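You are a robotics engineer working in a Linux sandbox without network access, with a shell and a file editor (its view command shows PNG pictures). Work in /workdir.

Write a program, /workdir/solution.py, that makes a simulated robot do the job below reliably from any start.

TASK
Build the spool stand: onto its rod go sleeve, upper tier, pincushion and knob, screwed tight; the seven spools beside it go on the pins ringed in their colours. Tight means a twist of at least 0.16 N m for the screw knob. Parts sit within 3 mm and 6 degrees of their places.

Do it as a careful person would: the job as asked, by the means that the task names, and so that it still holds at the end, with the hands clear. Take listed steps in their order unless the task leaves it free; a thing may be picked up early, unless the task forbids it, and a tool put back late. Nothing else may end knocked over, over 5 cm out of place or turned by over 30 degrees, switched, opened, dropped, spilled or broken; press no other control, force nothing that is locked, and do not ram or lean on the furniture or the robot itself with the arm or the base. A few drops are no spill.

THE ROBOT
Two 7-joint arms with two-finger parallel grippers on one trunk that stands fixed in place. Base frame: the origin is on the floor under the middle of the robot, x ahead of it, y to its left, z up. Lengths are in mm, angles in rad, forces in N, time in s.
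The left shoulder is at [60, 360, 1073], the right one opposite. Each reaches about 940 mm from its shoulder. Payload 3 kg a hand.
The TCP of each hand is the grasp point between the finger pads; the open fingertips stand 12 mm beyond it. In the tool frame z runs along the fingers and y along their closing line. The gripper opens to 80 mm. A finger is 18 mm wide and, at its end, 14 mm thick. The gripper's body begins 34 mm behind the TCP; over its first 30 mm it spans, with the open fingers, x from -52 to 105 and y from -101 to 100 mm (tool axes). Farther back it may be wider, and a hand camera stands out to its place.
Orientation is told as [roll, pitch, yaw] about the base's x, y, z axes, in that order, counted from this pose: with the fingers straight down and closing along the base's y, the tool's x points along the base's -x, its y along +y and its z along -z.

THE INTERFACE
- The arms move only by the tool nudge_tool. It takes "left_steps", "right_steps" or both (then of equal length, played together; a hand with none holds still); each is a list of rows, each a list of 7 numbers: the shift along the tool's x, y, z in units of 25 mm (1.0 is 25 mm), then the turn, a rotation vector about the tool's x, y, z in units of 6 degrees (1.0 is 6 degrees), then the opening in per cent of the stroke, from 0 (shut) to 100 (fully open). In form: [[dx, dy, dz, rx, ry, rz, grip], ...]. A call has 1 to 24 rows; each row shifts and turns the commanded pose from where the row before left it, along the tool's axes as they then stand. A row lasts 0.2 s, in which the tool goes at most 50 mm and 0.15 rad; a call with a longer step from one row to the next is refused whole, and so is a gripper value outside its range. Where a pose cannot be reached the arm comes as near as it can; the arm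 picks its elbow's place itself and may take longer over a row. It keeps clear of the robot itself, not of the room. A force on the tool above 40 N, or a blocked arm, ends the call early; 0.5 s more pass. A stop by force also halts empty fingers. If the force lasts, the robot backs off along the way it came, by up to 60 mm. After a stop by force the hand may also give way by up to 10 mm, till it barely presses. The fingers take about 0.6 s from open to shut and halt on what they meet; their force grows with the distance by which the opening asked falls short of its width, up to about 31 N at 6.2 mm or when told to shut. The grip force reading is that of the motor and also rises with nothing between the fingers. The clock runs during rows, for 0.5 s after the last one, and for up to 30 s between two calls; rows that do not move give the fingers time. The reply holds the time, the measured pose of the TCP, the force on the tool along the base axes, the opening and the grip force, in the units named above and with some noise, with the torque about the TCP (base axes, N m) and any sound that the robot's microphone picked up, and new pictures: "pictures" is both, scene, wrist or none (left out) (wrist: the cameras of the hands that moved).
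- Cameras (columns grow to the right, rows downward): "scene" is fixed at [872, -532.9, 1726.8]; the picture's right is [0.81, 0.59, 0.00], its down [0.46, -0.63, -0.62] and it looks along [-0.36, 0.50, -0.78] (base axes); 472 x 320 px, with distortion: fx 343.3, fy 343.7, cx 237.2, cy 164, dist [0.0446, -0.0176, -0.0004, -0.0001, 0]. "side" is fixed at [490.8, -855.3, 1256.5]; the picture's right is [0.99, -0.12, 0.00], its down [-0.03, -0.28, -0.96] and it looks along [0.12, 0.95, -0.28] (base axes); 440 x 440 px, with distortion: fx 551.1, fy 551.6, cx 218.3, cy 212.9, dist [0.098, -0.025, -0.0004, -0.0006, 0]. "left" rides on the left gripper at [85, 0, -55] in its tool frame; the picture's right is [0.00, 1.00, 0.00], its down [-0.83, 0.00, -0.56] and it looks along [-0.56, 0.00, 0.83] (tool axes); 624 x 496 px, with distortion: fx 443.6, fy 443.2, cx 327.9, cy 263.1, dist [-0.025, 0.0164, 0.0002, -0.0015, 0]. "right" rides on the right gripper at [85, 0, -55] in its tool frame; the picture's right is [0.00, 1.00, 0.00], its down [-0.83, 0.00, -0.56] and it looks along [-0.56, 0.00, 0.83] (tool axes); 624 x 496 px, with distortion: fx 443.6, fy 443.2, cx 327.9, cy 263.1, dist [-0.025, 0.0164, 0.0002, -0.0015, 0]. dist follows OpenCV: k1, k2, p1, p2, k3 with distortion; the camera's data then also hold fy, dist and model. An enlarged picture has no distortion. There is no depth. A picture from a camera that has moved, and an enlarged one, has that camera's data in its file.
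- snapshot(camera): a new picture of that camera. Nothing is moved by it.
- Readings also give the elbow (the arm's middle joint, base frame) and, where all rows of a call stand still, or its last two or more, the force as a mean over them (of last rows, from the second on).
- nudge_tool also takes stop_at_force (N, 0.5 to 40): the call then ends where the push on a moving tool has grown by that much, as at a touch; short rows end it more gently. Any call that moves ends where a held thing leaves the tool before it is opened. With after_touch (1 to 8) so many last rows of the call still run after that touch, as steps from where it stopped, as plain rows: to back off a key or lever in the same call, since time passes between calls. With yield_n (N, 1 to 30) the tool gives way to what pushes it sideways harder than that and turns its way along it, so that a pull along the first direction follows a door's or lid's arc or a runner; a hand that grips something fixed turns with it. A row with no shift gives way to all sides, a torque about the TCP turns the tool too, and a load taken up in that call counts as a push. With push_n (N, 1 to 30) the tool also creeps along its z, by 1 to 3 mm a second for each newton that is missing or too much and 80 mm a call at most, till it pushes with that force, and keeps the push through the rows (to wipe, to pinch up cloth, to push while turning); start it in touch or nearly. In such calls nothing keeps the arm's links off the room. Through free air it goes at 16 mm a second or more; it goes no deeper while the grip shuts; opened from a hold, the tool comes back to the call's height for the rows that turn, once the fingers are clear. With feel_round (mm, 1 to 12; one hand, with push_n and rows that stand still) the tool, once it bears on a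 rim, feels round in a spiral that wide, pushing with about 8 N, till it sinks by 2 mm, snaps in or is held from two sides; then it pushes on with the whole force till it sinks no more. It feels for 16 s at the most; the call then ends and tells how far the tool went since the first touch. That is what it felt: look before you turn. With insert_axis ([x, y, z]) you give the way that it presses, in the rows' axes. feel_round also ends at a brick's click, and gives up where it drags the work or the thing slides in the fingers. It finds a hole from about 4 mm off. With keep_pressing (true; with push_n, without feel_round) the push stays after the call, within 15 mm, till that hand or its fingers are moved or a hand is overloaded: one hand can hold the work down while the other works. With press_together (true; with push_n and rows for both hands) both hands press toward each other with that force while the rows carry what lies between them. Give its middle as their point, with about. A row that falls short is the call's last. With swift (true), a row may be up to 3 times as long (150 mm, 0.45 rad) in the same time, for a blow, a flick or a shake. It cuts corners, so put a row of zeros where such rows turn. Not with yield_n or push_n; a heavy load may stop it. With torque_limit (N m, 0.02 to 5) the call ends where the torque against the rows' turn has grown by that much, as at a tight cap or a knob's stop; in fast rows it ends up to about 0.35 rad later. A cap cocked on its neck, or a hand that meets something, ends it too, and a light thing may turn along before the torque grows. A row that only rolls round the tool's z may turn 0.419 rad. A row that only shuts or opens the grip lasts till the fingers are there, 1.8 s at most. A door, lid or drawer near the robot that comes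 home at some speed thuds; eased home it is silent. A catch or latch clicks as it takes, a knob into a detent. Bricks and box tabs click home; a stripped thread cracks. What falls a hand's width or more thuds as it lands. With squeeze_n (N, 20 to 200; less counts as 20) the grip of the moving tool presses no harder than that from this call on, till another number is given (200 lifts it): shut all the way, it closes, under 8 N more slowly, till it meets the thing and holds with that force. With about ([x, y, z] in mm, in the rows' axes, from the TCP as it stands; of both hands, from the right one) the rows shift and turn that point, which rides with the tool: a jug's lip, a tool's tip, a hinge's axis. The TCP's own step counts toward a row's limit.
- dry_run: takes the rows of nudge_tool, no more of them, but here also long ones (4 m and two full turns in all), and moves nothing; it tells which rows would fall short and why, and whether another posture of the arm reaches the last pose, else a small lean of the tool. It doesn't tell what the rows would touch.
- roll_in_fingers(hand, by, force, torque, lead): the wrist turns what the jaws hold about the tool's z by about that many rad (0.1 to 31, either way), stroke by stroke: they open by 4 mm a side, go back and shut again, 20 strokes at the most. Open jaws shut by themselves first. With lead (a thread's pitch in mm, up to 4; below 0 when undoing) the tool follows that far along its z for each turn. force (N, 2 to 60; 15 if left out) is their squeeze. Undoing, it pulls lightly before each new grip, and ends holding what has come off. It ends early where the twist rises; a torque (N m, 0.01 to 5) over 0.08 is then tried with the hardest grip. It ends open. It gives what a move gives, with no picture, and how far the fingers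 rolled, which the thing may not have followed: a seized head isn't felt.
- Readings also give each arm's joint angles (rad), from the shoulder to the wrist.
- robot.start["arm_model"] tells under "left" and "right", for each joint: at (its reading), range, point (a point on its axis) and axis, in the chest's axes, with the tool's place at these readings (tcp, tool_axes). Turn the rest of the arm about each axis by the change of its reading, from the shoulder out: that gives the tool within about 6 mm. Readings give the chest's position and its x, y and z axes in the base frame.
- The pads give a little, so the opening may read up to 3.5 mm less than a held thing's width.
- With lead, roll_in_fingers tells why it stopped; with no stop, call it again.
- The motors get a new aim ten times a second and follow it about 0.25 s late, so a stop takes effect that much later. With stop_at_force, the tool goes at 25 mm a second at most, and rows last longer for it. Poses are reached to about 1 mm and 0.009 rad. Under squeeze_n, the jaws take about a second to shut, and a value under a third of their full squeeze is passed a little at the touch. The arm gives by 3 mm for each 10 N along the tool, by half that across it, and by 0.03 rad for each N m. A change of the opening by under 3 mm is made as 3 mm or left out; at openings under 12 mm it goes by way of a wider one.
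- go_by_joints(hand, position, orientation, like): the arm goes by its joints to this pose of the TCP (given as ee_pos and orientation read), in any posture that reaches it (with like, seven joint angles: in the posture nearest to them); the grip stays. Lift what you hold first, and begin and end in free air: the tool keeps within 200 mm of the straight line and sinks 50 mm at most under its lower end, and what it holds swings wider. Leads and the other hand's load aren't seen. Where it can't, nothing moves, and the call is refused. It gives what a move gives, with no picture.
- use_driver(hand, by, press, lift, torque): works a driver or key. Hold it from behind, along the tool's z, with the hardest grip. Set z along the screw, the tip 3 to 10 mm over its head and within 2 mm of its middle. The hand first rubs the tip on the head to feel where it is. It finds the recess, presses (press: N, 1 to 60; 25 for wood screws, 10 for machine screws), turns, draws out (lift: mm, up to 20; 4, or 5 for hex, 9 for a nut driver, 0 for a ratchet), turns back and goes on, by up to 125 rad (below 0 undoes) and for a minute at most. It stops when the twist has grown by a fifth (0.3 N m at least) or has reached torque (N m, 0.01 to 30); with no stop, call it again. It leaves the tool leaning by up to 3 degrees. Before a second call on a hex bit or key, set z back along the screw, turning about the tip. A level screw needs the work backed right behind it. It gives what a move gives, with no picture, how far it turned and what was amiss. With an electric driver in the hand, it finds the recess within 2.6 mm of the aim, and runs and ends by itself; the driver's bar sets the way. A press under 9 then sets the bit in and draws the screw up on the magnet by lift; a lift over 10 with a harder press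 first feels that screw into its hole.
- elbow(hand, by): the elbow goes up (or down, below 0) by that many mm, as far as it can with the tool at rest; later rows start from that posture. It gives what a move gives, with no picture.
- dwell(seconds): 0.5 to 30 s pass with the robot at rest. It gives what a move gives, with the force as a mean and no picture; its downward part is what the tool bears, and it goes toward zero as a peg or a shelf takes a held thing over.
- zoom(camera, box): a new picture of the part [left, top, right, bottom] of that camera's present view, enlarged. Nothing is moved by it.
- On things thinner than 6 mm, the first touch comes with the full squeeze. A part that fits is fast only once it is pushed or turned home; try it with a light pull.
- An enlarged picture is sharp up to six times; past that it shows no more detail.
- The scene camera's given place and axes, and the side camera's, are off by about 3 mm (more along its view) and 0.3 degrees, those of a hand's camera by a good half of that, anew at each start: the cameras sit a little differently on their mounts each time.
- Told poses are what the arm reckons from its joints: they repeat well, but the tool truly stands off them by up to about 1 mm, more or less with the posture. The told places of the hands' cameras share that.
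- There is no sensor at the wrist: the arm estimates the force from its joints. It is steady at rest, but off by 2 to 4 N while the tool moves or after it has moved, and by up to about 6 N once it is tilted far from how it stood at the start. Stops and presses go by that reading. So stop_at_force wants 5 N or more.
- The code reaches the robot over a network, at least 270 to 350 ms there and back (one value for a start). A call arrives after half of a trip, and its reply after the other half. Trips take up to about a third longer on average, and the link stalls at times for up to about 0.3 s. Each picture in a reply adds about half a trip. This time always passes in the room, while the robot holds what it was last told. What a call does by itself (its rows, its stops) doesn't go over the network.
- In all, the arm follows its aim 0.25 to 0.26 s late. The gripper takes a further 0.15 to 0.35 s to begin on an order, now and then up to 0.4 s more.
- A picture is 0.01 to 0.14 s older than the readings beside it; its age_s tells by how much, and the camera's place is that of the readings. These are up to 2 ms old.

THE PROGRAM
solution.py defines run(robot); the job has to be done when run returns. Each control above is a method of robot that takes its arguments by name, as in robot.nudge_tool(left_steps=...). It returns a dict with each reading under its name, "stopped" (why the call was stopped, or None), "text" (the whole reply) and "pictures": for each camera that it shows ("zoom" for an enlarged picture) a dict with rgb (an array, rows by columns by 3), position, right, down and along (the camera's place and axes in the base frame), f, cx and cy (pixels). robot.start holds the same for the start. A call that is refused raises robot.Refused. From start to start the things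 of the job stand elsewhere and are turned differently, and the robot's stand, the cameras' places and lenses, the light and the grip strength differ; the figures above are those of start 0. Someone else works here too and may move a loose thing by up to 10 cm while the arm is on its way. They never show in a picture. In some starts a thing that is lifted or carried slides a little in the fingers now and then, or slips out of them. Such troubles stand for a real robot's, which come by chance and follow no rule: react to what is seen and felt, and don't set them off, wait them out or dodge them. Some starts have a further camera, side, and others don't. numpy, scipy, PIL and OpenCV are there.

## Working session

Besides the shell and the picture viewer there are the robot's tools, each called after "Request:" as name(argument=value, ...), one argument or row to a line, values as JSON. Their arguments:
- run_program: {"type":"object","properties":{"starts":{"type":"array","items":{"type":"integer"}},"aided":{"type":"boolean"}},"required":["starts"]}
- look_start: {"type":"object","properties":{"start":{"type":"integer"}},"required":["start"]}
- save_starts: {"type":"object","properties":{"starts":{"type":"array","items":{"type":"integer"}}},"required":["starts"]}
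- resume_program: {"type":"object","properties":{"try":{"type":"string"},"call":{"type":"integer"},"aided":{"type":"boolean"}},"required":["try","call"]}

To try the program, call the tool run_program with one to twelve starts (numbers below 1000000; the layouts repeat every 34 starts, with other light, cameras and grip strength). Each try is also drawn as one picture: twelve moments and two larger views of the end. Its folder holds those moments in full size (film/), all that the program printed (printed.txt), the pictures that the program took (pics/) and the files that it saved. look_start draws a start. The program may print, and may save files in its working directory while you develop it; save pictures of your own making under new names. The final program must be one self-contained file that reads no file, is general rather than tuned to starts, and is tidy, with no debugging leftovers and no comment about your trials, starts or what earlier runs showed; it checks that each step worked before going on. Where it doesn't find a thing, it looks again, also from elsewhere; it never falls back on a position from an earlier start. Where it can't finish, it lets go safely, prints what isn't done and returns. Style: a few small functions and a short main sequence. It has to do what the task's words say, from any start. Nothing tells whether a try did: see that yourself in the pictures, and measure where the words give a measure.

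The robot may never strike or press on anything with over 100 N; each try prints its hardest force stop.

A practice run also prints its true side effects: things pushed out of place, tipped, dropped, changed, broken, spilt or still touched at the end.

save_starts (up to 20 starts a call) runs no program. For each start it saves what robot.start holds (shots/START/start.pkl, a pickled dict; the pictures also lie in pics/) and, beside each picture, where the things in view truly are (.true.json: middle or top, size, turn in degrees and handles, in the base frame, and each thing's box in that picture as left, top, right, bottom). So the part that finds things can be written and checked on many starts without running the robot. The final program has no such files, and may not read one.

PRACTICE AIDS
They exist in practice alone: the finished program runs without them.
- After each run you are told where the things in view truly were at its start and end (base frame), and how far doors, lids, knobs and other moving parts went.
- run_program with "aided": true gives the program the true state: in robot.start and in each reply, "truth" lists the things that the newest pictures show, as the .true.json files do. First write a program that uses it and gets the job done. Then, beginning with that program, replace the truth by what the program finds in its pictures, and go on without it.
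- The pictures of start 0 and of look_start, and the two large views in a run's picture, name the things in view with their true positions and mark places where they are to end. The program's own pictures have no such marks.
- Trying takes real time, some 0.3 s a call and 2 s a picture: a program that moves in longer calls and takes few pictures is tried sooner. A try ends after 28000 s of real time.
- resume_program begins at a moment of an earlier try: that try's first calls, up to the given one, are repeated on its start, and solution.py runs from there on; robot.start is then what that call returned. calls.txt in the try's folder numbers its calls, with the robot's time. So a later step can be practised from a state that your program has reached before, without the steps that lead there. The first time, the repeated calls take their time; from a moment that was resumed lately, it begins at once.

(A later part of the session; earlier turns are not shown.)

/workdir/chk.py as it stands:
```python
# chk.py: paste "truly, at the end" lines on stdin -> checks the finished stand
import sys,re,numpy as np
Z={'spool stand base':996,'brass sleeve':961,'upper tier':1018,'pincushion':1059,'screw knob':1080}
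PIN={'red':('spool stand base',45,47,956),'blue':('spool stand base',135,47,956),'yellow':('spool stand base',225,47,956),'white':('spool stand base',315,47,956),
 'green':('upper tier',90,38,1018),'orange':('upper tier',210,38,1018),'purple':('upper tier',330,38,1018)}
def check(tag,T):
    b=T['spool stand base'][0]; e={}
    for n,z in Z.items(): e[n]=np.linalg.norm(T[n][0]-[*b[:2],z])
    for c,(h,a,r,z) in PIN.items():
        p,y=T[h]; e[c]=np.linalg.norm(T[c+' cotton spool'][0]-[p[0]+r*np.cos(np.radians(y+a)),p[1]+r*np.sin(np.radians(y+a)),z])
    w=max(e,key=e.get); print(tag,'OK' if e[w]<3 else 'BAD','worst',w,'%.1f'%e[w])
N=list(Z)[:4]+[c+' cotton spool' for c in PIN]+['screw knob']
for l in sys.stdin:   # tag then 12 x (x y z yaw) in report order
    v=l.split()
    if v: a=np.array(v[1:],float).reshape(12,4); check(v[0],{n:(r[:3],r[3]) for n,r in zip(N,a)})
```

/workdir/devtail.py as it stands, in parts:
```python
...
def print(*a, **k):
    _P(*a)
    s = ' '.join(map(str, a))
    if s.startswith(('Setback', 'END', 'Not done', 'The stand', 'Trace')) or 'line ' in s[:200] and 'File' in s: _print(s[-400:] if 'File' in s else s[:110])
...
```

```bash
cd /workdir && cmp solution.py final_032.py && echo same && python chk.py <<'EOF'
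311 739 -90 996 -164 739 -89 961 170 738 -90 1018 -37 739 -89 1059 110 717 -131 956 11 780 -113 956 164 762 -49 956 -49 697 -67 956 -123 761 -59 1018 57 701 -85 1018 7 753 -125 1018 21 739 -90 1080 44
313 664 26 996 -160 663 26 961 -147 664 25 1018 -151 664 25 1059 179 644 -17 956 -172 706 5 956 -117 684 68 956 -85 622 46 956 -50 682 -8 1018 88 683 58 1018 37 626 26 1018 6 664 26 1080 -160
323 667 -53 996 -92 667 -53 961 -48 667 -53 1018 -161 667 -52 1059 68 699 -86 956 -127 702 -20 956 52 634 -18 956 -178 633 -84 956 179 680 -88 1018 -154 692 -23 1018 -19 630 -45 1018 -55 667 -53 1080 97
327 504 408 996 124 504 407 961 29 504 407 1018 -109 504 407 1059 4 458 416 956 -14 495 361 956 97 550 399 956 -147 513 453 956 19 540 395 1018 -55 497 444 1019 148 476 382 1018 -67 504 408 1080 -29
319 713 -193 996 81 713 -193 961 -51 713 -193 1018 67 713 -193 1059 109 685 -155 956 129 675 -221 956 112 740 -230 956 -116 750 -165 956 -10 678 -179 1018 -66 717 -231 1018 162 743 -170 1018 -48 713 -193 1080 39
334 690 -120 996 -88 690 -120 961 -44 690 -120 1018 -152 690 -121 1059 113 724 -152 956 101 722 -85 956 163 656 -88 956 128 658 -154 956 66 708 -154 1018 89 710 -89 1018 151 652 -120 1018 127 690 -120 1080 -131
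316 707 37 996 -90 708 38 961 -169 707 37 1018 -152 708 38 1059 65 740 4 956 -56 740 70 956 -6 674 71 956 49 674 5 956 149 726 4 1018 -68 727 69 1018 -65 670 38 1018 -172 707 37 1080 79
315 758 -129 996 -154 758 -129 961 -47 758 -129 1018 81 758 -129 1059 90 743 -173 956 74 802 -144 956 -68 773 -85 956 102 714 -114 956 161 720 -123 1018 -133 772 -164 1018 -14 781 -100 1018 -157 758 -129 1080 44
328 780 -133 996 -173 780 -133 961 -90 780 -133 1018 -157 779 -133 1059 -4 751 -170 956 92 817 -161 956 -92 808 -96 956 -116 743 -105 956 18 794 -167 1018 -105 803 -102 1018 -129 741 -128 1018 173 780 -133 1080 -38
335 713 46 996 -93 713 46 961 33 713 46 1018 -144 713 46 1059 -137 744 11 956 145 747 77 956 122 682 81 956 52 678 15 956 -77 736 15 1018 -124 728 80 1018 83 676 42 1018 -58 713 46 1080 -83
307 690 -71 996 -91 690 -70 961 -156 689 -70 1018 -47 689 -71 1059 165 722 -105 956 66 723 -38 956 -125 657 -38 956 46 656 -104 956 -42 717 -44 1018 41 652 -59 1018 136 698 -108 1018 -33 690 -71 1080 73
330 726 34 996 85 726 34 961 -147 726 34 1018 -153 726 34 1059 85 696 70 956 -88 690 4 956 -16 756 -2 956 -65 762 64 956 52 743 0 1018 -53 747 65 1018 -132 689 37 1018 -4 726 34 1080 59
EOF
python - <<'EOF'
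import glob
for f in sorted(glob.glob('runs/032_start*/calls.txt')):
    L=[l.split() for l in open(f) if l[0].isdigit()]
    print(f.split('/')[1],[(L[k][0],round(float(L[k][1])-float(L[k-1][1]),1)) for k in range(1,len(L)) if L[k][3]=='roll_in_fingers'],'of',L[-1][0])
L=[l.split() for l in open('runs/032_start307/calls.txt') if l[0].isdigit()]
print(' '.join('%s:%s:%.1f'%(b[0],b[3][:4],float(b[1])-float(a[1])) for a,b in list(zip(L,L[1:]))[-45:]))
EOF
grep -n "#" solution.py | grep -i -E "start [0-9]|run [0-9]|trial|debug|todo"; grep -n "^import\|^from\|print(" solution.py
```

```text
same
311 OK worst brass sleeve 1.0
313 OK worst blue 1.3
323 OK worst red 1.4
327 OK worst white 1.1
319 OK worst yellow 1.2
334 OK worst purple 1.3
316 OK worst brass sleeve 1.4
315 OK worst purple 1.1
328 OK worst purple 1.3
335 OK worst blue 1.0
307 OK worst upper tier 1.4
330 OK worst purple 1.4
032_start307 [('450', 61.9), ('451', 71.8), ('452', 51.7)] of 469
032_start311 [('372', 68.5), ('373', 60.0), ('374', 50.3)] of 391
032_start313 [('384', 65.7), ('385', 71.0), ('386', 38.6)] of 404
032_start315 [('406', 71.1), ('407', 60.7), ('408', 66.2), ('409', 13.5)] of 427
032_start316 [('332', 65.8), ('333', 71.2), ('334', 52.9)] of 351
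032_start319 [('330', 61.6), ('331', 73.3), ('332', 53.0)] of 350
032_start323 [('425', 59.8), ('426', 72.3), ('427', 51.0)] of 446
032_start327 [('398', 67.6), ('399', 73.5), ('400', 49.9)] of 420
032_start328 [('361', 61.4), ('362', 60.8), ('363', 68.2)] of 380
032_start330 [('372', 61.7), ('373', 72.8), ('374', 53.3)] of 395
032_start334 [('351', 60.9), ('352', 72.8), ('353', 72.8), ('371', 12.8)] of 377
032_start335 [('485', 63.0), ('486', 72.1), ('487', 39.0), ('505', 12.2)] of 511
425:nudg:1.9 426:nudg:1.4 427:nudg:1.1 428:nudg:5.0 429:go_b:1.2 430:snap:0.3 431:nudg:3.0 432:nudg:1.8 433:snap:0.3 434:nudg:7.2 435:nudg:1.1 436:nudg:1.4 437:nudg:3.6 438:nudg:1.4 439:nudg:2.2 440:nudg:1.0 441:nudg:3.0 442:nudg:3.8 443:nudg:1.0 444:nudg:1.7 445:nudg:1.0 446:nudg:1.0 447:nudg:1.0 448:nudg:2.1 449:nudg:1.3 450:roll:61.9 451:roll:71.8 452:roll:51.7 453:nudg:2.9 454:nudg:1.9 455:nudg:2.0 456:nudg:1.3 457:nudg:1.2 458:nudg:1.2 459:nudg:1.2 460:nudg:1.3 461:nudg:1.3 462:nudg:1.2 463:nudg:1.2 464:nudg:1.0 465:nudg:1.2 466:nudg:1.0 467:nudg:5.1 468:go_b:1.4 469:snap:0.3
7:from collections import Counter
8:from contextlib import suppress
9:from copy import copy, deepcopy
10:from dataclasses import dataclass, field, replace
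11:from functools import cached_property
12:from itertools import accumulate, islice, product, takewhile
14:import cv2
15:import numpy as np
16:from scipy import ndimage
17:from scipy.optimize import linear_sum_assignment
18:from scipy.spatial.transform import Rotation
1906:    print("Not done: " + "; ".join(undone) if undone else "The stand is built and its knob is tight.")
1933:            print(f"Setback: {why}")
```

View /workdir/runs/032_start307/film.png

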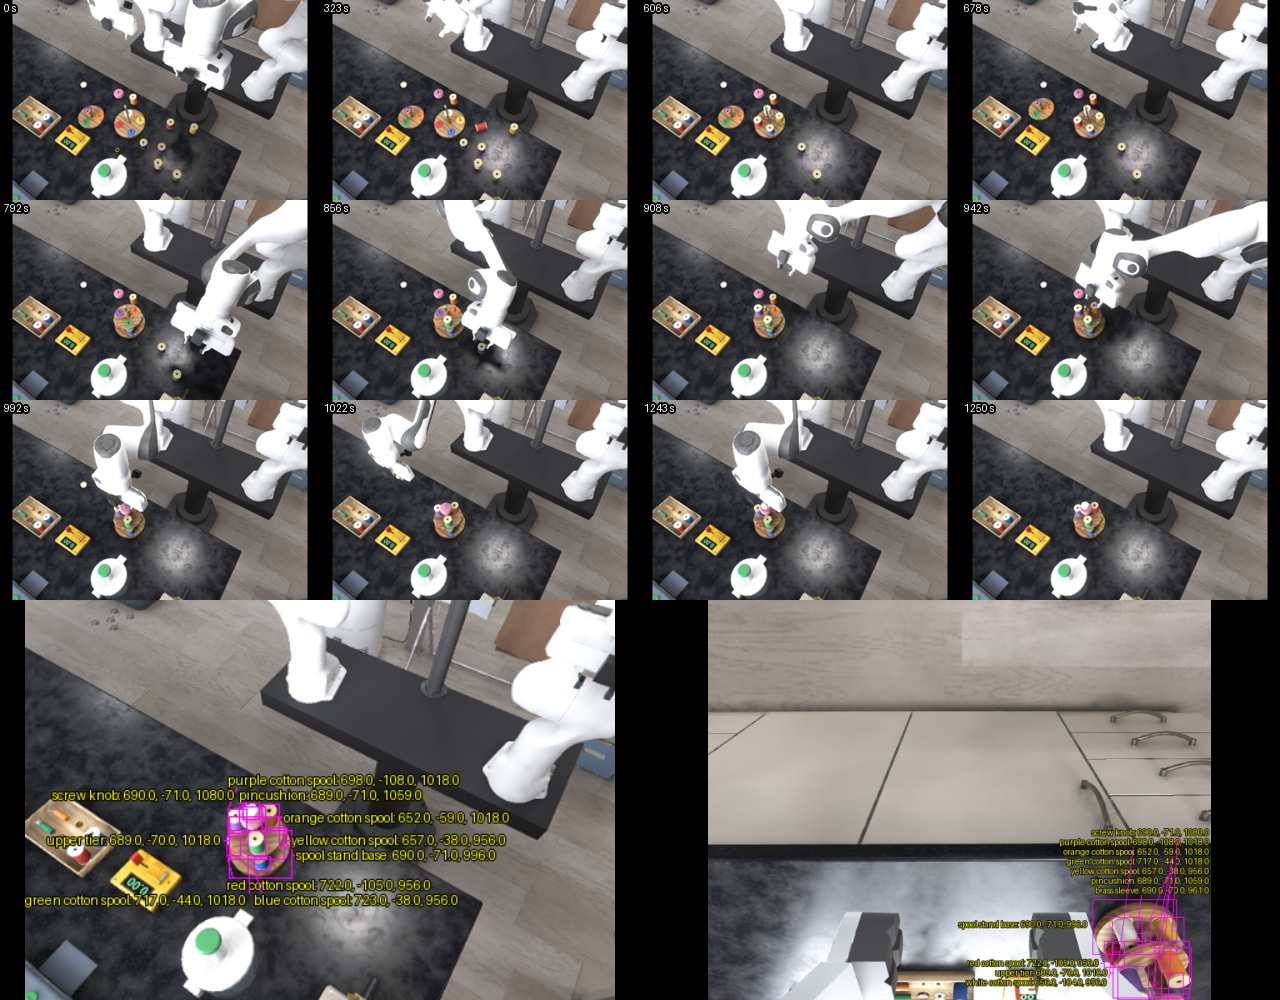

